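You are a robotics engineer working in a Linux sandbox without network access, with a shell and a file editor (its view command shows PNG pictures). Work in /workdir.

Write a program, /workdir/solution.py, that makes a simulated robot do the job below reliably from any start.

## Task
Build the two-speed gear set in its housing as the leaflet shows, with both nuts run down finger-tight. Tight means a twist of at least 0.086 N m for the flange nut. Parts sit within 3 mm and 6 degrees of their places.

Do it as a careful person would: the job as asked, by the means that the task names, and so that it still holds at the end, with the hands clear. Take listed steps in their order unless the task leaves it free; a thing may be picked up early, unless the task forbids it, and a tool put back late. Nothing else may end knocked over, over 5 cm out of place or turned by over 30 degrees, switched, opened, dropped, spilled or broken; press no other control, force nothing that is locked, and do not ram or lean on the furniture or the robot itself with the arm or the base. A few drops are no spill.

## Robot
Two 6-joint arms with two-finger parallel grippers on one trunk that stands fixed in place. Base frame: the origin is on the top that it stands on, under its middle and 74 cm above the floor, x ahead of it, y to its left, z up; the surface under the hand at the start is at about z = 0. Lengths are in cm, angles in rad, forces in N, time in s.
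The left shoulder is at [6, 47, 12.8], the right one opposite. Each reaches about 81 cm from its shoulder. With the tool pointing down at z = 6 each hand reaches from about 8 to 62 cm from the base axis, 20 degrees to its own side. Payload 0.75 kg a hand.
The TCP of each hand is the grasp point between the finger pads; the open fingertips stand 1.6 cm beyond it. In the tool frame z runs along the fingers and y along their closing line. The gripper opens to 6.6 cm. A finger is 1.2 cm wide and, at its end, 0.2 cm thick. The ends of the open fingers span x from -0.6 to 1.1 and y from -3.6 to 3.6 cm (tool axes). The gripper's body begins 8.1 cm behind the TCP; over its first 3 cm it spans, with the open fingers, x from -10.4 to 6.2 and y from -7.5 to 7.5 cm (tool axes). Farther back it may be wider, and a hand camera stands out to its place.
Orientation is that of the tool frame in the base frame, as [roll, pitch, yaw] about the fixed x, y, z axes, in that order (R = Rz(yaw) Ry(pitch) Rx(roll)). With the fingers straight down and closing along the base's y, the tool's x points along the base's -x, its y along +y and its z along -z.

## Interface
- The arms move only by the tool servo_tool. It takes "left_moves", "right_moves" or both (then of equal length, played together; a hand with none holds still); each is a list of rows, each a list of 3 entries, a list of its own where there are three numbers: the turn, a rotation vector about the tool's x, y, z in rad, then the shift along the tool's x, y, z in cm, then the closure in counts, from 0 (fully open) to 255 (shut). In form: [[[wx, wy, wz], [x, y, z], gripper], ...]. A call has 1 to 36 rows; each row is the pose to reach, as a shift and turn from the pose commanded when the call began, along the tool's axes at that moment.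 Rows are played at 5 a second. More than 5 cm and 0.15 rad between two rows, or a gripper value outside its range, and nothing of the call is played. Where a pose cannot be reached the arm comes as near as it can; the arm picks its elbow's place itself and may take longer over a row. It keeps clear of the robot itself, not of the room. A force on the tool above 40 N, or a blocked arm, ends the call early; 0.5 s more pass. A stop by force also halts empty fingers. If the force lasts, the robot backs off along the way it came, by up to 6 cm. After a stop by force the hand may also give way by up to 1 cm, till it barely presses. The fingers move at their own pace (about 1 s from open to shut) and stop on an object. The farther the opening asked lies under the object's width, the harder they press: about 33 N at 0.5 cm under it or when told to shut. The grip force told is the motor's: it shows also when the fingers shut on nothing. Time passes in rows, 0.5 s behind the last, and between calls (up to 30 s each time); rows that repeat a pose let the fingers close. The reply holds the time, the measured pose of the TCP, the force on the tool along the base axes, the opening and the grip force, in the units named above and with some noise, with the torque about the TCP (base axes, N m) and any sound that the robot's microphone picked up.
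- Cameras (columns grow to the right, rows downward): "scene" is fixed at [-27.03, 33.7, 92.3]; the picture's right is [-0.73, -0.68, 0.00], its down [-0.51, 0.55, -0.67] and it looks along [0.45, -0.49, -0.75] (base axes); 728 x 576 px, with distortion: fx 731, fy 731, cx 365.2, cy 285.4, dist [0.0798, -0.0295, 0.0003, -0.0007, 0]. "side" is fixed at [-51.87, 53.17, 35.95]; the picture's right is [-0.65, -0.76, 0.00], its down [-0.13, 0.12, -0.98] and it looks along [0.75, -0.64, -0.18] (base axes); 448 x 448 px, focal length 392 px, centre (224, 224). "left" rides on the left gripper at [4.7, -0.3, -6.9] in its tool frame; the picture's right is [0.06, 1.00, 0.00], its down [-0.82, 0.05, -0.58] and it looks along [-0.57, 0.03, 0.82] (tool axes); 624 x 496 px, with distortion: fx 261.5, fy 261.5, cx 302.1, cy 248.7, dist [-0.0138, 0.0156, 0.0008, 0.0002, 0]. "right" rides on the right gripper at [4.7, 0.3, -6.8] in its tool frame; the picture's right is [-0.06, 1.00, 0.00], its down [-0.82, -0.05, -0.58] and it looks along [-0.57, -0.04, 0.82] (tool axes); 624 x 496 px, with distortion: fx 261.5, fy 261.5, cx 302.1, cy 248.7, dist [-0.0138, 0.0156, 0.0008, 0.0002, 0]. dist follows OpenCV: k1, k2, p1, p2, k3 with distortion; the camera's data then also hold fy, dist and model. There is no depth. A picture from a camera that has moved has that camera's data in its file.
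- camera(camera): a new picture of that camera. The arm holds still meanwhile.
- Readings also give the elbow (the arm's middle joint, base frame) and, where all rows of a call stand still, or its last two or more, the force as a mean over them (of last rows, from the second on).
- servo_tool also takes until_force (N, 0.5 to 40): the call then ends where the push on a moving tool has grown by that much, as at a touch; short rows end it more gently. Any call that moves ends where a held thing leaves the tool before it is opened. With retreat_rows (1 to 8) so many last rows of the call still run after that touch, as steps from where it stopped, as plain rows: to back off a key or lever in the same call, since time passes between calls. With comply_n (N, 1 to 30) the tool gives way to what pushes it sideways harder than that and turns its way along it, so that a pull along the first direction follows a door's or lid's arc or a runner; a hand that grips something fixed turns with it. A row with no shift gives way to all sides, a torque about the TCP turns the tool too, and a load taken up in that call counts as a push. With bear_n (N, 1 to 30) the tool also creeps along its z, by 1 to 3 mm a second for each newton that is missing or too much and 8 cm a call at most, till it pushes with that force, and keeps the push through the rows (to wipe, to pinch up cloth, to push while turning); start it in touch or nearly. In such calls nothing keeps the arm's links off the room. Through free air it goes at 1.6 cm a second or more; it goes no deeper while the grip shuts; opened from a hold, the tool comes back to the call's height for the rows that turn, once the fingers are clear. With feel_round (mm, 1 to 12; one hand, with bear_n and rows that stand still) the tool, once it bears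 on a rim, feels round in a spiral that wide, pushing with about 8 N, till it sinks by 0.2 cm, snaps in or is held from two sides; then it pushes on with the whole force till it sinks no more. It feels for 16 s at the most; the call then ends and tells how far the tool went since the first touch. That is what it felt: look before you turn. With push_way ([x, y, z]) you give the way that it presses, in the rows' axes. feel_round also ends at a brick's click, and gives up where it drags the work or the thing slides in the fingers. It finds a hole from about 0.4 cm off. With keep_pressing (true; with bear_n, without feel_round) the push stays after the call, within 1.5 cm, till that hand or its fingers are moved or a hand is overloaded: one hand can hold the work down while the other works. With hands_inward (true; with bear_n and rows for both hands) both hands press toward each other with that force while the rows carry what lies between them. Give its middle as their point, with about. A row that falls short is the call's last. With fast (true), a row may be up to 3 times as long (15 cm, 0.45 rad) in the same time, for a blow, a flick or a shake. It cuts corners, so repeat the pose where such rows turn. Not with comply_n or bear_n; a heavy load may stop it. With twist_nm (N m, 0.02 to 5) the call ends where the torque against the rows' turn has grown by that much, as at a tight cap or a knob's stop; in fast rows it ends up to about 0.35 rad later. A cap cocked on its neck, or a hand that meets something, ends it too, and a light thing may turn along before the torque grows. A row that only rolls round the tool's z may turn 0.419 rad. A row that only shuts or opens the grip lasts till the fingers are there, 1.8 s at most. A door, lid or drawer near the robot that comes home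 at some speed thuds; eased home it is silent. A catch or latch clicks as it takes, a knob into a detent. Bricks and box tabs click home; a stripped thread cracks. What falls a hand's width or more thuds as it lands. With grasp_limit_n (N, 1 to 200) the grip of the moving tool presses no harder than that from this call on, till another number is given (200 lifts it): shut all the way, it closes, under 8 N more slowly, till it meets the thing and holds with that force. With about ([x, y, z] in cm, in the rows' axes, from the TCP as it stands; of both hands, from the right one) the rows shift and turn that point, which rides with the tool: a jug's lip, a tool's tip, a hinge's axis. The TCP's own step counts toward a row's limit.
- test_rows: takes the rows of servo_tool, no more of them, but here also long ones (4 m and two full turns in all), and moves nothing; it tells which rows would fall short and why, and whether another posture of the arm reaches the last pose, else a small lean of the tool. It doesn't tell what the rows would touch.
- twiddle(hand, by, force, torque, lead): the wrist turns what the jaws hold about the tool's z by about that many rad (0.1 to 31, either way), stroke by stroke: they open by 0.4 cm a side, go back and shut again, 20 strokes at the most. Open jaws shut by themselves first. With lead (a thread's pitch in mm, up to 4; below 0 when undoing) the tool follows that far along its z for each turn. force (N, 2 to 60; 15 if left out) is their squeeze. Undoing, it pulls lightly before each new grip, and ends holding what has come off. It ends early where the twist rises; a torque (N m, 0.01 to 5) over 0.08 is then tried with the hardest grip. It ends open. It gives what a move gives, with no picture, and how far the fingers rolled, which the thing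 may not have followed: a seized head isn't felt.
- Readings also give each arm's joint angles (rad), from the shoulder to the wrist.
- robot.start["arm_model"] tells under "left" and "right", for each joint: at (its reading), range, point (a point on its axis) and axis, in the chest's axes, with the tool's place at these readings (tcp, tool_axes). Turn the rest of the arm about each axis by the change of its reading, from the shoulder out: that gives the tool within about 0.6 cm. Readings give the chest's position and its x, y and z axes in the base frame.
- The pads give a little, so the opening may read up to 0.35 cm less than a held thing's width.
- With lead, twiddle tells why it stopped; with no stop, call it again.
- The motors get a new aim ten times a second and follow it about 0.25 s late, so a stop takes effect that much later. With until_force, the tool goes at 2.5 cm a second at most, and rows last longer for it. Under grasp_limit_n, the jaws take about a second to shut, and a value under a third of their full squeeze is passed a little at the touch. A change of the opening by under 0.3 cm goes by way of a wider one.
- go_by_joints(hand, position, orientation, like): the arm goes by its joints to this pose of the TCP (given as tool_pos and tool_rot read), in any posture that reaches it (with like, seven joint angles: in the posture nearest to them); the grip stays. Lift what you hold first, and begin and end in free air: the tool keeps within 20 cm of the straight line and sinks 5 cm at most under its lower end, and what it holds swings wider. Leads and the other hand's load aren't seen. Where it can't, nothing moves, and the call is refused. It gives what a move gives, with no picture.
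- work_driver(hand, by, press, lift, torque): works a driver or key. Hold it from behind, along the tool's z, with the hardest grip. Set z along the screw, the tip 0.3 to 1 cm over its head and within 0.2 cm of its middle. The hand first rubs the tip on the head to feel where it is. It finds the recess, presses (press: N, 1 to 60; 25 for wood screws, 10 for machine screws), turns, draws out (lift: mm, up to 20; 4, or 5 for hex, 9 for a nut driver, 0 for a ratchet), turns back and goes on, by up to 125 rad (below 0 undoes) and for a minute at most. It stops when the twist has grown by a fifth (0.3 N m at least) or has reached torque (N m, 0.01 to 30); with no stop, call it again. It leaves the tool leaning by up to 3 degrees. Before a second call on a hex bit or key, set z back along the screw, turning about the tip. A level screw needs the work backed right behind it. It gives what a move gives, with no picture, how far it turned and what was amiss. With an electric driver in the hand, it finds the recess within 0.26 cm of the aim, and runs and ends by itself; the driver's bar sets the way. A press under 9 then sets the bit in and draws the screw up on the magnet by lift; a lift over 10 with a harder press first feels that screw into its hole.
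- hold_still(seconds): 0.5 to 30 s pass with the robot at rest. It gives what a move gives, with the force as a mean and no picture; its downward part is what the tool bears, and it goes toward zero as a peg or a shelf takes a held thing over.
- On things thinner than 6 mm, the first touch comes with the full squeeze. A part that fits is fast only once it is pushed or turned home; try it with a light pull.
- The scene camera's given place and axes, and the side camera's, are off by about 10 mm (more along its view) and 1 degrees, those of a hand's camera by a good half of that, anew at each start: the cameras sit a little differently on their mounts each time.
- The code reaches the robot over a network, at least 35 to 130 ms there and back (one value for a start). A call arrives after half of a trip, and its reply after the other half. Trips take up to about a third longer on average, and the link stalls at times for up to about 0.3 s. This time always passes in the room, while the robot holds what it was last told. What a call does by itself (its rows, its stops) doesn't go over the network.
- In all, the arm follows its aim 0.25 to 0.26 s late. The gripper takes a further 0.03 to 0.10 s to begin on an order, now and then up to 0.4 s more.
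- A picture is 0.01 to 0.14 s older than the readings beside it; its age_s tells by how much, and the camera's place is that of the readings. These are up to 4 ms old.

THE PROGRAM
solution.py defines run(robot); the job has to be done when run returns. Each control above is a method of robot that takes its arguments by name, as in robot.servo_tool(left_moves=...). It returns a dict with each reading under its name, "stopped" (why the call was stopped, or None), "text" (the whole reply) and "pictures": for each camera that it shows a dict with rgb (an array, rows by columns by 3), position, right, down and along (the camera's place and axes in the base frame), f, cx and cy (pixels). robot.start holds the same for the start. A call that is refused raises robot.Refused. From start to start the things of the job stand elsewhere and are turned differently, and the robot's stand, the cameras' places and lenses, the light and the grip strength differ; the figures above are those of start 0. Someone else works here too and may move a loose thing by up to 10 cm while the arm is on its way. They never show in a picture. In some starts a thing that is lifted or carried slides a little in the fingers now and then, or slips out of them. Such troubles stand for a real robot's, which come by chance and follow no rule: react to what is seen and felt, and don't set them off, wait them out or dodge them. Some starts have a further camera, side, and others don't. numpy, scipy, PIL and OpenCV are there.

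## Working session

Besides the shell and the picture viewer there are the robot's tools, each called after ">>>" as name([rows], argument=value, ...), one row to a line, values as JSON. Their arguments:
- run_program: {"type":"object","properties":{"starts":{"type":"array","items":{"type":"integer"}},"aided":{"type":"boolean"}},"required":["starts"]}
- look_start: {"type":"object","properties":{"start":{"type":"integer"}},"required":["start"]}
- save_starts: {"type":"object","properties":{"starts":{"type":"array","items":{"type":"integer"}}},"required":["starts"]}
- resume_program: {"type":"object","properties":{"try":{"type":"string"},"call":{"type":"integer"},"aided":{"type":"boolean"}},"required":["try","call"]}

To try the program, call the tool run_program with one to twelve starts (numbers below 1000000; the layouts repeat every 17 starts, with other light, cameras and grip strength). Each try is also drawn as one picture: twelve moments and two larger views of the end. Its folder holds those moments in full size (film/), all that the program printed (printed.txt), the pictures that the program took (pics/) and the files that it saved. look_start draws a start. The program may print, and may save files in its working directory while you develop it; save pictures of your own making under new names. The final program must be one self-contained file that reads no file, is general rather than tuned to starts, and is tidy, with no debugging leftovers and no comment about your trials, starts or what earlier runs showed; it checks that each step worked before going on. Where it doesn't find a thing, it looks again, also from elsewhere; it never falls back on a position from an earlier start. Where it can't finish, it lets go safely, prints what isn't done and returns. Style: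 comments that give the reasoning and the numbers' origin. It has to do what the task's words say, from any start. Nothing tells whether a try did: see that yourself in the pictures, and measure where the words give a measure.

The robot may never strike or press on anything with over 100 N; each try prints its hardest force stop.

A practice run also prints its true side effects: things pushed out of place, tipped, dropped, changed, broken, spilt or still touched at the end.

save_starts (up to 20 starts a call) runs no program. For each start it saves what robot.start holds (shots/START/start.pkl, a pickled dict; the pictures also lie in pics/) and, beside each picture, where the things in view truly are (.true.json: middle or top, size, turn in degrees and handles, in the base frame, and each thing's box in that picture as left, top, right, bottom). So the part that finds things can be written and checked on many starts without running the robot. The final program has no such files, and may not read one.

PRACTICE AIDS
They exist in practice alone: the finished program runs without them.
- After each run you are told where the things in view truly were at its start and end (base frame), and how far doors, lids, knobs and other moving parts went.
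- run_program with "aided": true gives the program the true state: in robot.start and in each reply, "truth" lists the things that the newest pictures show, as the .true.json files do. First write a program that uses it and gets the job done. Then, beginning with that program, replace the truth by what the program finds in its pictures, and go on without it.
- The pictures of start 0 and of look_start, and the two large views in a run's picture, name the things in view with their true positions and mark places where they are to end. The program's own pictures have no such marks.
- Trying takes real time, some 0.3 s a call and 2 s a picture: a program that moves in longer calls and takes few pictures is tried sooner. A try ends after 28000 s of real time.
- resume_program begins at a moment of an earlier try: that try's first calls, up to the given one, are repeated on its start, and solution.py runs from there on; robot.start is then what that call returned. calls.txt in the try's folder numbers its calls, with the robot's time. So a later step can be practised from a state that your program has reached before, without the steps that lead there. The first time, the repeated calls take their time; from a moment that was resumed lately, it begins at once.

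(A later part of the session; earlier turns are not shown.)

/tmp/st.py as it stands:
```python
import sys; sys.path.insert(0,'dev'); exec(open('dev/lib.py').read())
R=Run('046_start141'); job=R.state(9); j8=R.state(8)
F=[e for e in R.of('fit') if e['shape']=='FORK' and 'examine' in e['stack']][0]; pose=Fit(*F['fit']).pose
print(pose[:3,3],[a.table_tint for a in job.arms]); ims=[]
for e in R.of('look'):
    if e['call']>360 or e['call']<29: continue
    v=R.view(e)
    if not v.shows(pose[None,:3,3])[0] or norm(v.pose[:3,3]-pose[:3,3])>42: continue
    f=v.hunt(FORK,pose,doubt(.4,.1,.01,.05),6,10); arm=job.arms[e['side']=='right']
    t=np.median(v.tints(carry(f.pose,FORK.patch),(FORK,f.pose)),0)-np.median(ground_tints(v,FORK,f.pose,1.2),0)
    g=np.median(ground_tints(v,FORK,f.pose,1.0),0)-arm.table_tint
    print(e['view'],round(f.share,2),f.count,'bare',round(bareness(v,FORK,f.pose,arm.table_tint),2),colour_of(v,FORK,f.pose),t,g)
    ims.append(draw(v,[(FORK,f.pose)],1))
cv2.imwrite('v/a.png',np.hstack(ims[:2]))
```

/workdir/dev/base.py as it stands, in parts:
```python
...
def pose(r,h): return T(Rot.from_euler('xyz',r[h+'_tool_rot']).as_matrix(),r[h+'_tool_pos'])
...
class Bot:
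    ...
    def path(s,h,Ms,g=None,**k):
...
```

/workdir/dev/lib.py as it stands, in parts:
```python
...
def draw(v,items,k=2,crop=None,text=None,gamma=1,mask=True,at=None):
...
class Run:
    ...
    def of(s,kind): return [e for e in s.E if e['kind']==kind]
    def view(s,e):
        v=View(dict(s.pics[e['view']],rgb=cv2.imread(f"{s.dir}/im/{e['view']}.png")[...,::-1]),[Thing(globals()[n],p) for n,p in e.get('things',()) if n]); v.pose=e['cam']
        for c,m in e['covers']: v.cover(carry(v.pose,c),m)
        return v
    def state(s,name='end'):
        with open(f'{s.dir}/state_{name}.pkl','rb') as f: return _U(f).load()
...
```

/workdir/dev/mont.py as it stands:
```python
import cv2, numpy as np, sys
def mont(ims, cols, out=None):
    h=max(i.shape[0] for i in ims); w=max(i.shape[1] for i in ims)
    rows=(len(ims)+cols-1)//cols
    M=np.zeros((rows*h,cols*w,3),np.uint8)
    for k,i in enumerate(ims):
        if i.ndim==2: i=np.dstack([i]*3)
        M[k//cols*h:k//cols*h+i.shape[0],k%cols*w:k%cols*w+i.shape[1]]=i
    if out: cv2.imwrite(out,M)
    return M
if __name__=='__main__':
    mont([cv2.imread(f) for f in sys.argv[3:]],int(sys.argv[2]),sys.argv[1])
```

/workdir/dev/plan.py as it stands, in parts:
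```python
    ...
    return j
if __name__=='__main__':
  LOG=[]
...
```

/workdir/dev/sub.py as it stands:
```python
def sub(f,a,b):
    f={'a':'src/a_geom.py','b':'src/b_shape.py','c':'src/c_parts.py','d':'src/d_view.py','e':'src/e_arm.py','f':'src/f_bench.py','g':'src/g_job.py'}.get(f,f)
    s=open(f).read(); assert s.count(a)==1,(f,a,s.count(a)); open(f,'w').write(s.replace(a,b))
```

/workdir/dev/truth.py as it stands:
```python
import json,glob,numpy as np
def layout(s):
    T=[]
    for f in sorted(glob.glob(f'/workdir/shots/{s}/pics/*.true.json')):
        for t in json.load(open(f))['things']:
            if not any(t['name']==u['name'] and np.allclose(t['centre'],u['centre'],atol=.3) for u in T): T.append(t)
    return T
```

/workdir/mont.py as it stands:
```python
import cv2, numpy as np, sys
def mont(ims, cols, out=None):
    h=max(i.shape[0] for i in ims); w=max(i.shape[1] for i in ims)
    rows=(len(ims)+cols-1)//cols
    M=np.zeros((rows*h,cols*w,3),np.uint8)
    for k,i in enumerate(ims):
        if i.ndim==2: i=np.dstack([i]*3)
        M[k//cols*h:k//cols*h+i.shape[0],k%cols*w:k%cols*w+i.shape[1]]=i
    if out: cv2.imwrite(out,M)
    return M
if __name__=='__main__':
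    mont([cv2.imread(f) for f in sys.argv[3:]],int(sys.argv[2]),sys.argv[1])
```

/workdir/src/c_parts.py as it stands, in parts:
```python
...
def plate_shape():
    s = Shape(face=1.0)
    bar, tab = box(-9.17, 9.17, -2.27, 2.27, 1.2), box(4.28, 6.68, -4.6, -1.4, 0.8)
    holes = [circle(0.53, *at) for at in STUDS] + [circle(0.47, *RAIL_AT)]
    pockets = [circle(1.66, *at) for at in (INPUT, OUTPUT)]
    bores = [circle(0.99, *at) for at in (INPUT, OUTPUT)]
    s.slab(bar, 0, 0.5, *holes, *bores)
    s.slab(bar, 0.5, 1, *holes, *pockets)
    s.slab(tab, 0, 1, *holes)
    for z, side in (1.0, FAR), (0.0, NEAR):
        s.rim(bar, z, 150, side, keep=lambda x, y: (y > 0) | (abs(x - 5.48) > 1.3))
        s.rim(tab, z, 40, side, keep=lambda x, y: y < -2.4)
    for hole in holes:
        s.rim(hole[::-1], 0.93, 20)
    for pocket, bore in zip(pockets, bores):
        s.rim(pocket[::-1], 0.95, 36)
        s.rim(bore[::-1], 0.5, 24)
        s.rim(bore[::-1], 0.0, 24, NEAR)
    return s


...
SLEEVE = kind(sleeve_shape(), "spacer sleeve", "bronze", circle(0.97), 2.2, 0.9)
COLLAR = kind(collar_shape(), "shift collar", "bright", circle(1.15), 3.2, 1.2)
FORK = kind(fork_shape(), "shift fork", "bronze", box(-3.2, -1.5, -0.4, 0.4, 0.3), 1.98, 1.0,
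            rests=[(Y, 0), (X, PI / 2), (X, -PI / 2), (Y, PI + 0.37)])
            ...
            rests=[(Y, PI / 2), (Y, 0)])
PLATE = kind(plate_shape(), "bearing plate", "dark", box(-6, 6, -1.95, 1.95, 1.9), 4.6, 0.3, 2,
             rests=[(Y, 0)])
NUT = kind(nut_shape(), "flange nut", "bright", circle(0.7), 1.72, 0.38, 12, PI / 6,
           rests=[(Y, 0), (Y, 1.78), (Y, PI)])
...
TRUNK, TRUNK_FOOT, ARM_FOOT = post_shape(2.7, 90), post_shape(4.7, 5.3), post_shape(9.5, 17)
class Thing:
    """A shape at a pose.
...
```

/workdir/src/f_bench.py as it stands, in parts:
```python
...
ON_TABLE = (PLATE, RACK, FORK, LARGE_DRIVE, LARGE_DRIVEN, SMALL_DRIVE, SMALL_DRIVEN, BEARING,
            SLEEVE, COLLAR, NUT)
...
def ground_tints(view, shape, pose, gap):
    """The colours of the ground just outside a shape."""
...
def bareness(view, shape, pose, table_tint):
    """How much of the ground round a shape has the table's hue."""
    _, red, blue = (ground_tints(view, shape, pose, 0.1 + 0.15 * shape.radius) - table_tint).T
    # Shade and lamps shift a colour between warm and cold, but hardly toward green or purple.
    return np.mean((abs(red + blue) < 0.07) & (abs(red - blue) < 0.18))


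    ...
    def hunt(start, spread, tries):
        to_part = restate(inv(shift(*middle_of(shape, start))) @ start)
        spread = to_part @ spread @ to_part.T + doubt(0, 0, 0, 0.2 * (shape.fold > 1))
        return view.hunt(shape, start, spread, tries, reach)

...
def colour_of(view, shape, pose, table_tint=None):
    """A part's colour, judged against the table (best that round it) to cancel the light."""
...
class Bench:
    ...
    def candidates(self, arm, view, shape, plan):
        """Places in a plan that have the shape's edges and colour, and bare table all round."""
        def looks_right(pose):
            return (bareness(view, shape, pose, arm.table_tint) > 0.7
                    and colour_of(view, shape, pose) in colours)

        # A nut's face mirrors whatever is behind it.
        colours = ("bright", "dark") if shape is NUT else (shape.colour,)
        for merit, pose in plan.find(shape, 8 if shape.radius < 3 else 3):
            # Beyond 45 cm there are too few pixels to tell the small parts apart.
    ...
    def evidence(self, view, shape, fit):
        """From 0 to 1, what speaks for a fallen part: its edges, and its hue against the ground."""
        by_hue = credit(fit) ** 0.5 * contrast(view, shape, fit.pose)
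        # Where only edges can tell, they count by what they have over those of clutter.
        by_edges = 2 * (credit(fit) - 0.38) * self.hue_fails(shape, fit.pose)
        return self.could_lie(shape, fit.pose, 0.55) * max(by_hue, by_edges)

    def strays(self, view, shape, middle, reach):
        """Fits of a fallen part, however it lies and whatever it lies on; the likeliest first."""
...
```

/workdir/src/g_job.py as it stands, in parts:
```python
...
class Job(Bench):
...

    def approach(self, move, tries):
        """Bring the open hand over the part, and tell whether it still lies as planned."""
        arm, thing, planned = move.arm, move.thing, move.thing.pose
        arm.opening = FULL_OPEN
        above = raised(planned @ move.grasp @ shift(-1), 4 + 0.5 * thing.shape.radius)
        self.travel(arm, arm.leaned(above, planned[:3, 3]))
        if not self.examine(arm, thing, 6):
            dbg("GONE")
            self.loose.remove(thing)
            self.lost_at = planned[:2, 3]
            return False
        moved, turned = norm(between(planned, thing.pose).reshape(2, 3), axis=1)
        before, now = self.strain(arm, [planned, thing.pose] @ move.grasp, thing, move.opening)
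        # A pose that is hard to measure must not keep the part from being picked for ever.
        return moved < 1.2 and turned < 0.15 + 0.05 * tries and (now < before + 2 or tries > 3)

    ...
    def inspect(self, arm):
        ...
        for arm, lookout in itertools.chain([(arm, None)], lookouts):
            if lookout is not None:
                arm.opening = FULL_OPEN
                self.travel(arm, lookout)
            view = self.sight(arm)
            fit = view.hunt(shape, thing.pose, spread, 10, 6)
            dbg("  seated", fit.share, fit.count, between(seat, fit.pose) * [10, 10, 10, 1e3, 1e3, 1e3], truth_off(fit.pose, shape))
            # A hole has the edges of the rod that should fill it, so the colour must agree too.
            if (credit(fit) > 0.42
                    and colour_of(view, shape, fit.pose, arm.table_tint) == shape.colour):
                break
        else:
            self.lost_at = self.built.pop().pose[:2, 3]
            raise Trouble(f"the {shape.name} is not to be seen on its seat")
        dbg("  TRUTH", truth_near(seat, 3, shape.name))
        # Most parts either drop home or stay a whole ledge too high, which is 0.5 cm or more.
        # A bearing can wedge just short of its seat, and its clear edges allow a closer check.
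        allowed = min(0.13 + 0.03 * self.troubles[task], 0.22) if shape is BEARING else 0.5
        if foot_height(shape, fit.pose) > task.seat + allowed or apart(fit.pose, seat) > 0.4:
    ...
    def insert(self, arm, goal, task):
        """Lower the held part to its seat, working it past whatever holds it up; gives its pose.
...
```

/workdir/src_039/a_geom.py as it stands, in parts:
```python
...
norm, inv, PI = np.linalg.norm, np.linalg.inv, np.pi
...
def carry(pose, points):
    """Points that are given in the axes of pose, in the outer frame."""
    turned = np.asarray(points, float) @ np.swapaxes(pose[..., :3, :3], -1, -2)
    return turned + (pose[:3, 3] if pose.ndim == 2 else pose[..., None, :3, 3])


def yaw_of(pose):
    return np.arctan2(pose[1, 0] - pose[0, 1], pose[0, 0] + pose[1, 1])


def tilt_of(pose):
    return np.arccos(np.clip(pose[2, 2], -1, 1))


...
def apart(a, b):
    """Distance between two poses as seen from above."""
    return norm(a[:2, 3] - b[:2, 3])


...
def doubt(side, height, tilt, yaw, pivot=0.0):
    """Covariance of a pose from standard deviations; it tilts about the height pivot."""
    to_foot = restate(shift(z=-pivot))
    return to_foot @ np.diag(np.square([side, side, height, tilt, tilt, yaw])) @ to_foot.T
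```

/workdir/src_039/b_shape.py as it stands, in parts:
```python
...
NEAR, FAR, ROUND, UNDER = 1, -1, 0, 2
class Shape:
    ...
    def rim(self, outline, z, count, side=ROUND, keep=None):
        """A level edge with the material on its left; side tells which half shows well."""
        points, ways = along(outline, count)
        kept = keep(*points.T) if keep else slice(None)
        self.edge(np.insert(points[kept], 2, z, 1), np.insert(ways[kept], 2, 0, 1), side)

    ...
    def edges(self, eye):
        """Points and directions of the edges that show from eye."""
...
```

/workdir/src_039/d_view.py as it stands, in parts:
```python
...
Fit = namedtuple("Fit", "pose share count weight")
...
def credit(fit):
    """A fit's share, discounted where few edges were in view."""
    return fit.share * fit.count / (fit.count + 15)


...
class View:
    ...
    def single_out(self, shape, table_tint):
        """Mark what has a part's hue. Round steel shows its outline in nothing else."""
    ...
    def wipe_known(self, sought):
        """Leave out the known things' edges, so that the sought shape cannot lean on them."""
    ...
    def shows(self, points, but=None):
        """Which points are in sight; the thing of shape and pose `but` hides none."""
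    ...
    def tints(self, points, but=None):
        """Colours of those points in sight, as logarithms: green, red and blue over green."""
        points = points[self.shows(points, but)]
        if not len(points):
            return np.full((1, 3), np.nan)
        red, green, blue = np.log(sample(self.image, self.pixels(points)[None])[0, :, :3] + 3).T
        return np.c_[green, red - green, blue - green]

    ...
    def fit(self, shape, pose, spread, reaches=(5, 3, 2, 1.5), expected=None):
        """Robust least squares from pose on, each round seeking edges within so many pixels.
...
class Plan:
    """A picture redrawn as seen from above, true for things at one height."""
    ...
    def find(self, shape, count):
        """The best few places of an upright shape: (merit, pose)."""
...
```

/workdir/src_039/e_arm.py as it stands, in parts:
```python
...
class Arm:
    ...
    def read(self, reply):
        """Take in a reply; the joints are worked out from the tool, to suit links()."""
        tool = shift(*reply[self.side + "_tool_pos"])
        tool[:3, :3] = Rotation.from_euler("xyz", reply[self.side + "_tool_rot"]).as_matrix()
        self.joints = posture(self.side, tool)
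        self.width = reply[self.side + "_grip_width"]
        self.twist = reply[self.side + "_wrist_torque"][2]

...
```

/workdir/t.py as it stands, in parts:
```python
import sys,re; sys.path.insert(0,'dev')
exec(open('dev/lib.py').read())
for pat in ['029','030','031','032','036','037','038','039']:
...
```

View /workdir/v/a.png

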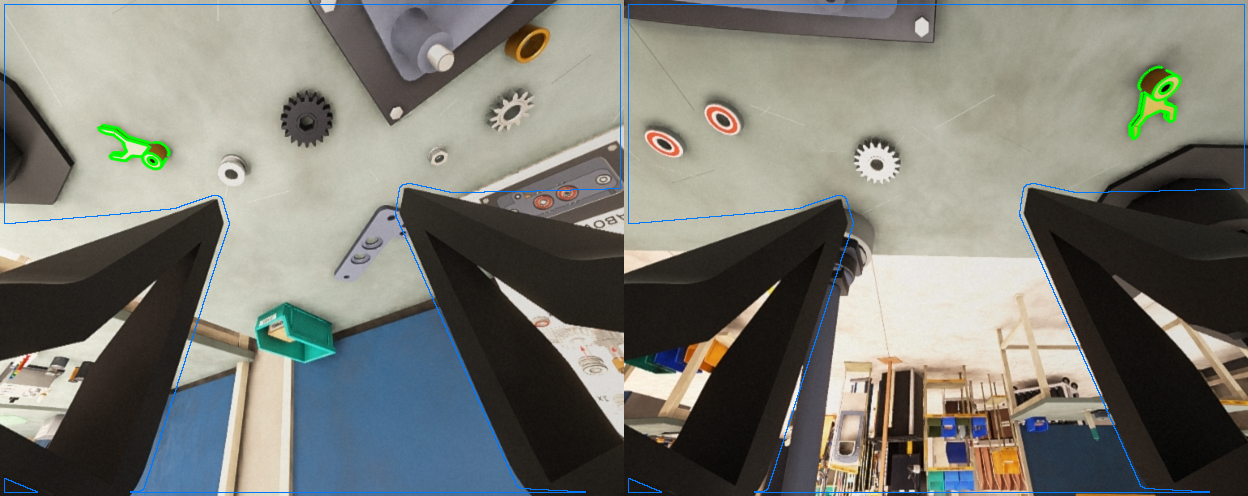

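```bash
cd /workdir && cat >> /tmp/st.py <<'EOF'
for e in R.of('look'):
    if e['view'] in ('30_right','35_right','66_right','97_right','99_right','105_right','357_right'):
        v=R.view(e); ray = v.pose[:3, :3] @ [0, -0.35, 1]
        middle = v.pose[:3, 3] - ray * v.pose[2, 3] / ray[2]
        P=Plan(v,middle,25,FORK.face,0.25)
        print(e['view'],pose[:2,3]-middle[:2],norm(v.pose[:3,3]-pose[:3,3]),[(round(float(m),2),round(apart(p,pose),1)) for m,p in P.find(FORK,6)])
EOF
python /tmp/st.py | tail -7; sed -n '/^class Plan/,$p' src/d_view.py; grep -n "colour" src/*.py | grep -v '"""\|#'
```

```text
30_right [-12.135 -11.515] 36.609193066535646 [(0.77, np.float64(0.5)), (0.62, np.float64(24.4)), (0.53, np.float64(10.5)), (0.53, np.float64(49.0)), (0.53, np.float64(32.7)), (0.52, np.float64(27.7))]
35_right [  8.982 -21.211] 37.32135420383572 [(0.63, np.float64(0.5)), (0.55, np.float64(3.3)), (0.54, np.float64(38.0)), (0.49, np.float64(46.0)), (0.49, np.float64(45.6)), (0.48, np.float64(27.1))]
66_right [-24.432  -1.921] 37.76631958053297 [(0.57, np.float64(40.5)), (0.57, np.float64(34.3)), (0.57, np.float64(29.3)), (0.56, np.float64(30.5)), (0.55, np.float64(36.2)), (0.54, np.float64(30.7))]
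97_right [-3.91  -9.528] 30.01417493234295 [(0.64, np.float64(0.5)), (0.5, np.float64(31.2)), (0.49, np.float64(5.7)), (0.49, np.float64(29.0)), (0.49, np.float64(12.3)), (0.48, np.float64(23.3))]
99_right [-15.379  -2.543] 35.646336708142016 [(0.78, np.float64(0.5)), (0.53, np.float64(32.6)), (0.51, np.float64(29.3)), (0.49, np.float64(35.6)), (0.48, np.float64(10.5)), (0.48, np.float64(30.8))]
105_right [13.673  1.113] 29.43011605635872 [(0.9, np.float64(0.4)), (0.61, np.float64(16.0)), (0.61, np.float64(22.2)), (0.58, np.float64(19.9)), (0.57, np.float64(38.9)), (0.52, np.float64(35.5))]
357_right [-11.1    -3.061] 31.234938670450422 [(0.71, np.float64(0.5)), (0.56, np.float64(31.0)), (0.55, np.float64(35.6)), (0.48, np.float64(23.3)), (0.47, np.float64(21.4)), (0.43, np.float64(18.7))]
class Plan:
    """A picture redrawn as seen from above, true for things at one height."""

    def __init__(self, view, middle, reach, height, cell):
        self.view, self.cell, self.height = view, cell, height
        row = np.arange(-reach, reach, cell)
        self.corner = np.asarray(middle[:2]) + row[0]
        x, y = np.meshgrid(middle[0] + row, middle[1] + row)
        pixels = view.pixels(np.dstack([x, y, np.full_like(x, height)]))
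        blur = 0.4 * cell * view.focal[0] / norm(view.pose[:3, 3] - [*middle[:2], height])
        image = sample(cv2.GaussianBlur(view.image, (0, 0), blur), pixels)
        image -= cv2.GaussianBlur(image, (0, 0), 2.5)  # soft shadows are no edges
        gx, gy = (cv2.Scharr(image, -1, *order, scale=1 / 32) for order in ((1, 0), (0, 1)))
        # Doubling the angle of the slope makes dark-on-light and light-on-dark alike.
        field = np.dstack([(gx * gx - gy * gy).sum(2), 2 * (gx * gy).sum(2)])
        free = sample(view.free, pixels, cv2.INTER_NEAREST)
        field *= (free / ((gx * gx + gy * gy).sum(2) + (2 * view.grain + 2) ** 2))[..., None]
        self.field = field

    def find(self, shape, count):
        """The best few places of an upright shape: (merit, pose)."""
        on_face = abs(shape.points[:, 2] - shape.face) < 0.15
        points, ways = (a[on_face, :2] @ [1, 1j] for a in (shape.points, shape.ways))
        half = int(abs(points).max() / self.cell) + 2
        # From one yaw to the next, the outermost edge moves by a cell and a half.
        period = 2 * PI / shape.fold if shape.fold else 1e-3
        yaws = np.linspace(0, period, int(period * half / 1.5) + 1, endpoint=False)
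        best, turned = np.zeros((2,) + self.field.shape[:2], np.float32)
        padded = np.pad(self.field, ((half, half), (half, half), (0, 0)))
        for yaw in yaws:
            at, doubled = points * np.exp(1j * yaw) / self.cell, -(ways * np.exp(1j * yaw)) ** 2
            stamp = np.zeros((2 * half + 1, 2 * half + 1, 2), np.float32)
            cells = tuple(np.rint([at.imag + half, at.real + half]).astype(int))
            np.add.at(stamp, cells, np.c_[doubled.real, doubled.imag] / len(points))
            merit = cv2.matchTemplate(padded, stamp, cv2.TM_CCORR)
            turned[merit > best] = yaw
            best = np.maximum(best, merit)
        found = []
        for _ in range(count):
            _, merit, _, (i, j) = cv2.minMaxLoc(best)
            place = shift(*self.corner + self.cell * np.array([i, j]), self.height - shape.face)
            found.append((merit, place @ about(Z, turned[j, i])))
            cv2.circle(best, (i, j), half // 2, 0, -1)
        return found


src/c_parts.py:223:def kind(shape, name, colour, patch, width=0.0, grip_height=0.0, grips=24, first_grip=0.0,
src/c_parts.py:227:    patch: points of its face that have its colour. The fingertips take it at grip_height,
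src/c_parts.py:231:    shape.name, shape.colour, shape.patch = name, colour, np.insert(patch, 2, shape.face, 1)
src/d_view.py:54:        mix, low, high = HUES[shape.colour]
src/d_view.py:60:        if shape.colour == "bright" and not shape.fold:
src/f_bench.py:95:def colour_of(view, shape, pose, table_tint=None):
src/f_bench.py:337:                    and colour_of(view, shape, pose) in colours)
src/f_bench.py:340:        colours = ("bright", "dark") if shape is NUT else (shape.colour,)
src/g_job.py:353:                    and colour_of(view, shape, fit.pose, arm.table_tint) == shape.colour):
```

```bash
cd /workdir && cat > /tmp/st.py <<'EOF'
import sys; sys.path.insert(0,'dev'); exec(open('dev/lib.py').read())
from multiprocessing import Pool
def one(name):
    R=Run(name); out=[]
    try: job=R.state(0)
    except Exception: return out
    things=[t for t in job.loose if t.shape in ON_TABLE]
    if name=='046_start141':
        F=[e for e in R.of('fit') if e['shape']=='FORK' and 'examine' in e['stack']][0]; things.append(Thing(FORK,Fit(*F['fit']).pose))
    for e in R.of('look'):
        if 'survey' not in e['stack'] and 'approach' not in e['stack']: continue
        v=R.view(e); v.things=job.things; arm=job.arms[e['side']=='right']
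        for t in things:
            if not v.shows(t.pose[None,:3,3]+[0,0,3.5])[0] or norm(v.pose[:3,3]-t.pose[:3,3])>40: continue
            v.things=[o for o in job.things if o is not t]
            f=v.hunt(t.shape,t.pose,doubt(.5,.1,.01,.05),4,10)
            whole = len(t.shape.edges((inv(f.pose) @ v.pose)[:3, 3])[0])
            if f.share<.8 or f.count<.85*whole: continue
            g=np.median(ground_tints(v,t.shape,f.pose,1.2),0)
            a=np.median(v.tints(carry(f.pose,t.shape.patch),(t.shape,f.pose)),0)-g
            b=np.median(v.tints(carry(f.pose,t.shape.inside),(t.shape,f.pose)),0)-g
            out.append((name,e['view'],t.shape.name,t.shape.colour,colour_of(v,t.shape,f.pose),bareness(v,t.shape,f.pose,arm.table_tint),a,b))
    return out
POST=TRUNK
if __name__=='__main__':
    names=[os.path.basename(d) for p in ('038','039','046') for d in sorted(glob.glob(f'runs/{p}_*'))]
    O=sum(Pool(8).map(one,names),[]); pickle.dump(O,open('/tmp/O.pkl','wb'))
    import collections
    for n in sorted({o[2] for o in O}):
        S=[o for o in O if o[2]==n]; bad=collections.Counter(o[0][-3:] for o in S if o[3]!=o[4]); tot=collections.Counter(o[0][-3:] for o in S)
        print(n,len(S),dict(collections.Counter(o[4] for o in S)),'bare',round(np.mean([o[5]>.7 for o in S]),2),[(k,v,tot[k]) for k,v in bad.most_common(5)],'inside blue',np.nanpercentile([o[7][2] for o in S],[0,2,50,98,100]))
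EOF
nproc; time python /tmp/st.py 2>&1 | tail -14
```

```text
2
ball bearing 490 {'red': 490} bare 1.0 [] inside blue [-0.404 -0.309 -0.028  0.014  0.031]
bearing plate 64 {'dark': 64} bare 0.95 [] inside blue [0.118 0.12  0.186 0.208 0.218]
flange nut 240 {'bright': 237, 'dark': 3} bare 1.0 [('129', 1, 6), ('127', 1, 8), ('144', 1, 4)] inside blue [-0.013  0.002  0.029  0.077  0.092]
large drive gear 67 {'dark': 67} bare 1.0 [] inside blue [0.088 0.092 0.124 0.17  0.182]
large driven gear 57 {'bright': 57} bare 1.0 [] inside blue [-0.021 -0.016  0.043  0.088  0.093]
shift collar 70 {'bright': 68, 'dark': 2} bare 1.0 [('135', 2, 3)] inside blue [-0.019  0.     0.035  0.072  0.075]
shift fork 81 {'bronze': 73, 'bright': 8} bare 1.0 [('141', 4, 5), ('130', 1, 3), ('144', 1, 2), ('145', 1, 3), ('147', 1, 2)] inside blue [-1.11  -1.099 -0.946 -0.109  0.   ]
small drive gear 56 {'dark': 56} bare 1.0 [] inside blue [0.075 0.087 0.126 0.165 0.185]
small driven gear 97 {'bright': 97} bare 1.0 [] inside blue [-0.008  0.001  0.033  0.078  0.09 ]
spacer sleeve 73 {'bronze': 70, 'bright': 3} bare 1.0 [('146', 2, 3), ('144', 1, 1)] inside blue [-1.083 -1.066 -0.834 -0.34  -0.135]
real	1m57.759s
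user	3m49.365s
sys	0m1.143s
```

```bash
cd /workdir && cat > /tmp/e.py <<'EOF'
exec(open('dev/sub.py').read())
sub('f','''def colour_of(view, shape, pose, table_tint=None):
    """A part's colour, judged against the table (best that round it) to cancel the light."""
    if table_tint is None:
        table_tint = np.median(ground_tints(view, shape, pose, 1.2), 0)
    tints = view.tints(carry(pose, shape.patch), (shape, pose))
    light, red, blue = np.median(tints, 0) - table_tint
    # The limits lie midway between the materials' values.
    if max(red, -blue) > 0.22:
        return "red" if red > -blue else "bronze"
    # Black and grey parts stay bluish even where they glare.
    return "bright" if light - 3 * blue > -0.35 else "dark"
''','''def has_colour(view, shape, pose, table_tint=None):
    """Whether a part's colour shows there; the table (best that round it) cancels the light."""
    if table_tint is None:
        table_tint = np.median(ground_tints(view, shape, pose, 1.2), 0)
    # A polished top may mirror the lamp or the dark hand. So the sleeve is judged by its wall,
    # and the nut, the collar and the fork, whose outlines are unlike any other, may look so too.
    tints = view.tints(carry(pose, shape.inside if shape is SLEEVE else shape.patch), (shape, pose))
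    colours = shape.colour, {NUT: "dark", COLLAR: "dark", FORK: "bright"}.get(shape)
    light, red, blue = np.median(tints, 0) - table_tint
    # The limits lie midway between the materials' values.
    if max(red, -blue) > 0.22:
        return ("red" if red > -blue else "bronze") in colours
    # Black and grey parts stay bluish even where they glare.
    return ("bright" if light - 3 * blue > -0.35 else "dark") in colours
''')
sub('f','''            return (bareness(view, shape, pose, arm.table_tint) > 0.7
                    and colour_of(view, shape, pose) in colours)

        # A nut's face mirrors whatever is behind it.
        colours = ("bright", "dark") if shape is NUT else (shape.colour,)
''','''            return (bareness(view, shape, pose, arm.table_tint) > 0.7
                    and has_colour(view, shape, pose))

''')
sub('g','''            if (credit(fit) > 0.42
                    and colour_of(view, shape, fit.pose, arm.table_tint) == shape.colour):
''','''            if credit(fit) > 0.42 and has_colour(view, shape, fit.pose, arm.table_tint):
''')
EOF
python /tmp/e.py; cat > /tmp/st.py <<'EOF'
import sys; sys.path.insert(0,'dev'); exec(open('dev/lib.py').read())
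R=Run('046_start141'); job=R.state(9); j8=R.state(8)
F=[e for e in R.of('fit') if e['shape']=='FORK' and 'examine' in e['stack']][0]; pose=Fit(*F['fit']).pose
for e in R.of('look'):
    if e['view'] in ('30_right','35_right','66_right','97_right','99_right','105_right','357_right'):
        v=R.view(e); ray = v.pose[:3, :3] @ [0, -0.35, 1]; arm=job.arms[1]
        middle = v.pose[:3, 3] - ray * v.pose[2, 3] / ray[2]
        P=Plan(v,middle,25,FORK.face,0.25); m,p=P.find(FORK,1)[0]
        f=v.fit(FORK, p, doubt(0.5, 0.2, 0.01, 0.2), (4, 3, 2, 1.5))
        print(e['view'],[f.share for f in job.candidates(arm,v,FORK,P)],yaw_of(inv(p)@pose),bareness(v,FORK,p,arm.table_tint),has_colour(v,FORK,p),f.share)
EOF
python /tmp/st.py
```

```text
30_right [np.float64(0.967479674796748)] -0.08409139105905791 0.9636363636363636 True 0.967479674796748
35_right [] -0.08409139105905791 0.9 True 0.5551020408163265
66_right [] -1.3407284264596175 0.26666666666666666 True 0.3439153439153439
97_right [np.float64(0.9045454545454545)] 0.09542817314425604 1.0 True 0.9045454545454545
99_right [np.float64(0.9317269076305221)] 0.035588262110316744 1.0 True 0.9317269076305221
105_right [np.float64(0.7295081967213115)] 0.035588262110316744 1.0 True 0.7295081967213115
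357_right [np.float64(0.9543568464730291)] 0.035588262110316744 1.0 True 0.9543568464730291
```

```bash
cd /workdir && cat dev/x_drop.py; sed -n '1,/^class Plan/p' src/d_view.py | sed -n 1,110p
```

```text
def dev_lay(job,thing,rest,rng):
    """dev only: lay a part on its side and forget it"""
    shape=thing.shape; moves=[]
    for _ in range(60):
        spot=shift(rng.uniform(12,42),np.clip(thing.pose[1,3]+rng.uniform(-20,20),-40,40))@about(Z,rng.uniform(0,7))@rest
        if job.room(carry(spot,shape.corners[::5]),thing)>1.0:
            m=job.best_move(thing,shift(z=1.2)@spot,spot[2,3]+1)
            if m.cost<100: moves.append(m)
            if len(moves)>1: break
    if not moves: return dbg('NOLAY')
    m=min(moves,key=lambda m:m.cost); arm=m.arm
    dbg('LAY',shape.name,m.cost,m.goal[:2,3],tilt_of(m.grasp@DOWN))
    job.approach(m,0); job.pick(m,STEPS[len(job.built)])
    job.travel(arm,m.goal@inv(arm.hold))
    arm.grip(shape.width+1.6); arm.held=None; job.lost_at=m.goal[:2,3]+rng.normal(0,3,2)
    arm.move(shift(z=4)@arm.tool)
def dev_drop(job,task,rng):
    """dev only: open the fingers part of the way"""
    m=job.fetch(task); arm=m.arm
    way=arm.line(shift(z=rng.uniform(1,7))@arm.tool,level(m.goal,max(task.top+1.5,rng.uniform(4,11)))@inv(arm.hold),1.5)
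    u=max(rng.uniform(-.3,1),0); pose=way[int(u*len(way))]
    while job.room(np.vstack([carry(pose,hand_points(6.6)),carry(pose@arm.hold,task.shape.corners)]))<1: pose=shift(z=1)@pose
    job.travel(arm,arm.leaned(pose,pose[:3,3]))
    arm.grip(min(task.shape.width+1,6.6)); arm.grip(0)
    dbg('DROP',task.shape.name,u,(arm.tool@arm.hold)[:3,3])
def dev_lift(job,task,rng):
    m=job.fetch(task); arm=m.arm; c=shift(*arm.tool[:3,3])
    pose=shift(*rng.normal(0,.25,2),rng.uniform(0.5,8))@c@turn(rng.normal(0,.05,3))@inv(c)@arm.tool
    arm.move(arm.leaned(pose,pose[:3,3]))
    arm.grip(min(task.shape.width+.6,6.6)); arm.move(shift(z=3)@arm.tool); arm.grip(0)
    dbg('DROP',task.shape.name,(pose@arm.hold)[:3,3])
_do=Job.do
def do(job,task):
    seed=int(abs(job.robot.start['left_tool_pos'][0])*100); rng=np.random.default_rng(seed+len(job.built))
    try:
        if job.troubles[task]: pass
        elif MODE=='lay' and task.shape in (INPUT_SHAFT,OUTPUT_SHAFT,RAIL,FORK,NUT):
            dev_lay(job,[t for t in job.loose if t.shape is task.shape][-1],task.shape.rests[min(1,len(task.shape.rests)-1)],rng)
        elif MODE=='drop' and rng.random()<.5: dev_drop(job,task,rng)
        elif MODE=='lift' and (task.shape not in GEARS+(BEARING,) or rng.random()<.2): dev_lift(job,task,rng)
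    except Trouble as e: dbg('DEVTROUBLE',e)
    try: _do(job,task)
    except Trouble as e:
        if 'not found' in str(e): job.troubles[task]=9
        raise
Job.do=do
# ---------------------------------------------------------------------------
# Pictures: a shape is found by laying its edges over the edges of the picture
# ---------------------------------------------------------------------------

# share: the part of the edges in view that were found; count: how many were in view;
# weight: the inverse covariance that the picture alone gives the pose.
# A part in plain view has a share of 0.7 to 1; clutter gives any outline 0.3 to 0.5.
# The limits on share and credit throughout this file lie between the two.
Fit = namedtuple("Fit", "pose share count weight")
# Mixes of the logarithms of red, green and blue that shade does not change, and the range that a
# colour has in them, less the table's value (read off the parts' pixels).
HUES = {"bronze": ((1, 0, -1), 0.2, 9), "red": ((1, -2, 1), 0.27, 9),
        "bright": ((1, -2, 1), 0.055, 0.155), "dark": ((1, -2, 1), 0.13, 0.3)}


def credit(fit):
    """A fit's share, discounted where few edges were in view."""
    return fit.share * fit.count / (fit.count + 15)


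def sample(image, pixels, how=cv2.INTER_LINEAR):
    return cv2.remap(image, pixels.astype(np.float32), None, how)


class View:
    """A picture, the pose of its camera, and the known things that may hide others.

    free: the pixels that may be used; marked: from 0 to 1, where the sought part's hue shows;
    grain: the slope that noise alone gives, the yardstick for edges in any camera and light.
    """

    def __init__(self, picture, things=()):
        self.focal = np.array([picture["f"], picture.get("fy", picture["f"])])
        self.centre = np.array([picture["cx"], picture["cy"]])
        self.lens = np.array(picture.get("dist", np.zeros(5)), float)
        self.pose = shift(*picture["position"])
        axes = np.array([picture["right"], picture["down"], picture["along"]]).T
        self.pose[:3, :3] = Rotation.from_matrix(axes).as_matrix()
        self.things = list(things)
        self.take(cv2.GaussianBlur(np.asarray(picture["rgb"], np.float32), (0, 0), 0.7))
        self.free = np.zeros(self.image.shape[:2], np.uint8)
        self.free[4:-4, 4:-4] = 1
        self.marked = None

    def take(self, image):
        """Look for edges in this image from now on."""
        self.image = image
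        self.slope_x = cv2.Scharr(image, -1, 1, 0, scale=1 / 32)
        self.slope_y = cv2.Scharr(image, -1, 0, 1, scale=1 / 32)
        self.grain = np.median(norm(self.slope_x[::3, ::3], axis=2))

    def single_out(self, shape, table_tint):
        """Mark what has a part's hue. Round steel shows its outline in nothing else."""
        mix, low, high = HUES[shape.colour]
        hue = np.log(self.image + 3) @ mix - table_tint[1:] @ mix[::2]
        within = np.minimum(hue - low, high - hue)
        # The ends of the range are softened by a pixel's noise.
        self.marked = cv2.medianBlur(np.float32(np.clip(within / 0.06 + 0.5, 0, 1)), 3)
        self.marked[self.free == 0] = np.nan
        if shape.colour == "bright" and not shape.fold:
            outline = cv2.GaussianBlur(np.nan_to_num(self.marked), (0, 0), 0.7)
            self.take(np.dstack([0.25 * self.image, 120 * outline]))

    def pixels(self, points):
        """OpenCV's lens model, bounded so that what lies far outside the picture stays outside."""
        seen = carry(inv(self.pose), points)
        depth = np.maximum(seen[..., 2], 0.3)
        x, y = np.clip(seen[..., 0] / depth, -20, 20), np.clip(seen[..., 1] / depth, -20, 20)
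        k1, k2, p1, p2, k3 = self.lens
        r = np.minimum(x * x + y * y, 3)
        bend = 1 + r * (k1 + r * (k2 + r * k3))
        bent = np.stack([x * bend + 2 * p1 * x * y + p2 * (r + 2 * x * x),
                         y * bend + 2 * p2 * x * y + p1 * (r + 2 * y * y)], -1)
        return bent * self.focal + self.centre

    def cover(self, corners, margin=4):
        """Leave out what lies behind the convex body with these corners."""
        hull = cv2.convexHull(np.rint(self.pixels(corners)).astype(np.int32))
        cv2.fillConvexPoly(self.free, hull, 0)
        cv2.polylines(self.free, [hull], True, 0, 2 * margin)

    def wipe_known(self, sought):
        """Leave out the known things' edges, so that the sought shape cannot lean on them."""
        strokes = []
        for thing in self.things:
            pose = self.fit(thing.shape, thing.pose, doubt(0.2, 0.1, 0.01, 0.03)).pose
            if sought is NUT and thing.shape is BEARING:  # its inner ring would pass for one
                ring = self.pixels(carry(pose, BEARING.patch))
                cv2.fillConvexPoly(self.marked, np.int32(ring), 0)
            points, ways = self.edges(thing.shape, pose)
            ends = points[:, None] + ways[:, None] * [[-0.2], [0.2]]
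            strokes += list(np.rint(self.pixels(carry(pose, ends))).astype(np.int32))
        cv2.polylines(self.free, strokes, False, 0, 5)

    def shows(self, points, but=None):
        """Which points are in sight; the thing of shape and pose `but` hides none."""
        if not len(points):
            return np.zeros(0, bool)
        shown = sample(self.free, self.pixels(points)[None], cv2.INTER_NEAREST)[0] > 0
        for thing in self.things:
            if not (but and thing.shape is but[0] and apart(thing.pose, but[1]) < 2):
                local = inv(thing.pose)
                shown[shown] = ~thing.shape.hides(carry(local, points[shown]),
                                                  (local @ self.pose)[:3, 3])
        return shown

    def tints(self, points, but=None):
        """Colours of those points in sight, as logarithms: green, red and blue over green."""
        points = points[self.shows(points, but)]
        if not len(points):
```

```bash
cd /workdir && cat > /tmp/e.py <<'EOF'
exec(open('dev/sub.py').read())
sub('c','''    for z, side in (1.0, FAR), (0.0, NEAR):
        s.rim(bar''','''    for z, side in (1.0, FAR), (0.0, NEAR), (0.0, UNDER):
        s.rim(bar''')
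sub('c','''        s.rim(hole[::-1], 0.93, 20)
''','''        s.rim(hole[::-1], 0.93, 20)
    for hole in holes + bores:
        s.rim(hole[::-1], 0, 24, UNDER)
''')
sub('c','''4.6, 0.3, 2,
             rests=[(Y, 0)])''','''4.6, 0.3, 2,
             rests=[(Y, 0), (Y, PI)])''')
EOF
python /tmp/e.py; W=230 ./lg 039_start132 | sed -n '/STATE 12/,/STATE 13/p' | grep -v "sight\|bring" | head -30; cat > /tmp/st.py <<'EOF'
import sys; sys.path.insert(0,'dev'); exec(open('dev/lib.py').read())
POST=TRUNK
R=Run('039_start132'); job=R.state(12); job.loose=[t for t in job.loose if t.shape is not PLATE]; ims=[]
for e in [e for e in R.of('look') if e['call']>324][:4]:
    v=R.view(e); v.things=job.things; arm=job.arms[e['side']=='right']
    v.single_out(PLATE,arm.table_tint); v.wipe_known(PLATE); t=time.time()
    fits=job.strays(v,PLATE,e['tool'][:3,3],18)
    print(e['view'],round(time.time()-t),[(round(float(job.evidence(v,PLATE,f)),2),round(f.share,2),round(tilt_of(f.pose),2)) for f in fits[:6]])
    ims.append(draw(v,[(PLATE,f.pose) for f in fits[:1]],1))
cv2.imwrite('v/a.png',np.vstack([np.hstack(ims[:2])[:330],np.hstack(ims[2:])[:330]]))
EOF
python /tmp/st.py
```

```text
[316 537s] STATE 12
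[316 537s] STEP bearing plate right 1.06 pitch 0.15 place 90.423
[316 537s] fly left [28.0 43.2 18.0] room 1.946 z 13.7 2
[317 541s] fly right [43.7 -30.9 10.8] room 5.0 z 17.966 2
[319 544s] examine [(0.94, 281, ([ 0.19, -0.07, 0.04, 0. , 0.01, -0. ]))]
[321 549s] examine [(0.69, 293, ([ 0.04, -0.01, -0.02, -0. , -0. , 0. ]))]
[321 549s] grasp off [1.5 0.8 0.2 -2.4 -1.4 -3.9]
[322 550s] gripped 4.58 [1.0 -0.2 0.1 1.6 2.0 5.0]
[323 552s] fly right [31.7 5.0 14.1] room 1.435 z 14.091 2
[324 556s] >> servo_tool ['stopped in row 16 (right hand): the held thing left the tool; the commanded pose is now the measured one']
[324 556s] TROUBLE the right arm was stopped on its way ['bearing plate [45.6, 2.6] z[-0.4, 2.1] tilt172 yaw-61.0']
[325 557s] fly right [32.4 -7.8 15.0] room 2.547 z 14.596 2
[327 559s] strays [(0.32, ([45.09, 2.53, 0. ]), 0.0), (0.31, ([44.85, 1.05, 0.99]), 0.0)] ['bearing plate [45.6, 2.6] z[-0.4, 2.1] tilt172 yaw-61.0']
[327 559s] fly right [44.9 1.4 9.5] room 2.235 z 16.785 2
[329 588s] checked 0.357 0.244 [45.1 2.1 0.6] [0.1 0.1 1.0] ERR [-14.1 -10.0 3.8] tilt172 yaw-0
[329 588s] fly right [35.6 -5.1 15.4] room 3.17 z 9.504 2
[331 612s] strays [(0.14, ([36.25, -0.85, 1.8 ]), 0.0), (0.07, ([29.7 , 7.52, 8.01]), 0.0)] ['bearing plate [45.6, 2.6] z[-0.4, 2.1] tilt172 yaw-61.0']
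[331 612s] fly right [31.6 -5.3 15.2] room 2.893 z 15.481 2
[334 637s] strays [(0.29, ([44.53, 1.91, 0.99]), 0.0), (0.22, ([45.69, 2.53, -0.01]), 0.0)] ['bearing plate [45.6, 2.6] z[-0.4, 2.1] tilt172 yaw-61.0']
[334 637s] fly right [42.8 0.2 10.7] room 1.868 z 15.258 2
[337 666s] checked 0.337 0.252 [45.1 2.1 0.6] [-0.0 0.0 1.0] ERR [-14.7 -10.8 2.2] tilt172 yaw0
[337 666s] fly right [35.0 -7.7 15.2] room 5.0 z 10.677 2
[339 694s] strays [(0.3, ([49.84, -7.38, 0. ]), 0.0), (0.18, ([41.82, 6.5 , 1. ]), 0.0)] ['bearing plate [45.6, 2.6] z[-0.4, 2.1] tilt172 yaw-61.0']
[339 694s] fly right [50.2 -7.7 9.7] room 5.0 z 15.159 2
[341 723s] checked 0.219 0.141 [45.1 2.0 0.9] [0.0 -0.0 1.0] ERR [5.0 0.1 5.3] tilt172 yaw-180
[341 723s] fly right [44.6 -16.9 23.0] room 5.0 z 11.68 2
[343 744s] strays [(0.18, ([53.18, -2.49, 4. ]), 0.0), (0.07, ([46.3 , -1.64, 1.01]), 0.0)] ['bearing plate [45.6, 2.6] z[-0.4, 2.1] tilt172 yaw-61.0']
[343 744s] fly right [42.1 -12.3 23.0] room 5.0 z 23.017 2
[345 770s] strays [(0.28, ([49.62, -7.85, 0.98]), 0.0), (0.15, ([52.46, -0.15, 5.99]), 0.0)] ['bearing plate [45.6, 2.6] z[-0.4, 2.1] tilt172 yaw-61.0']
[345 770s] fly right [49.8 -7.9 10.7] room 4.197 z 22.713 2
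327_right 38 [(0.47, np.float64(0.69), np.float64(3.02)), (0.44, np.float64(0.68), np.float64(3.02)), (0.42, np.float64(0.63), np.float64(2.99)), (0.32, np.float64(0.35), np.float64(0.0)), (0.31, np.float64(0.44), np.float64(0.0)), (0.27, np.float64(0.32), np.float64(3.14))]
329_right 45 [(0.73, np.float64(0.81), np.float64(2.99)), (0.64, np.float64(0.61), np.float64(3.14)), (0.63, np.float64(0.6), np.float64(3.11)), (0.45, np.float64(0.64), np.float64(0.17)), (0.39, np.float64(0.5), np.float64(0.0)), (0.32, np.float64(0.43), np.float64(0.3))]
331_right 34 [(0.15, np.float64(0.18), np.float64(3.14)), (0.14, np.float64(0.25), np.float64(0.0)), (0.12, np.float64(0.19), np.float64(3.14)), (0.11, np.float64(0.12), np.float64(3.14)), (0.09, np.float64(0.12), np.float64(3.14)), (0.08, np.float64(0.19), np.float64(3.14))]
334_right 36 [(0.67, np.float64(0.95), np.float64(3.0)), (0.47, np.float64(0.59), np.float64(3.07)), (0.42, np.float64(0.71), np.float64(3.01)), (0.29, np.float64(0.4), np.float64(0.0)), (0.22, np.float64(0.38), np.float64(0.0)), (0.15, np.float64(0.15), np.float64(3.14))]
```

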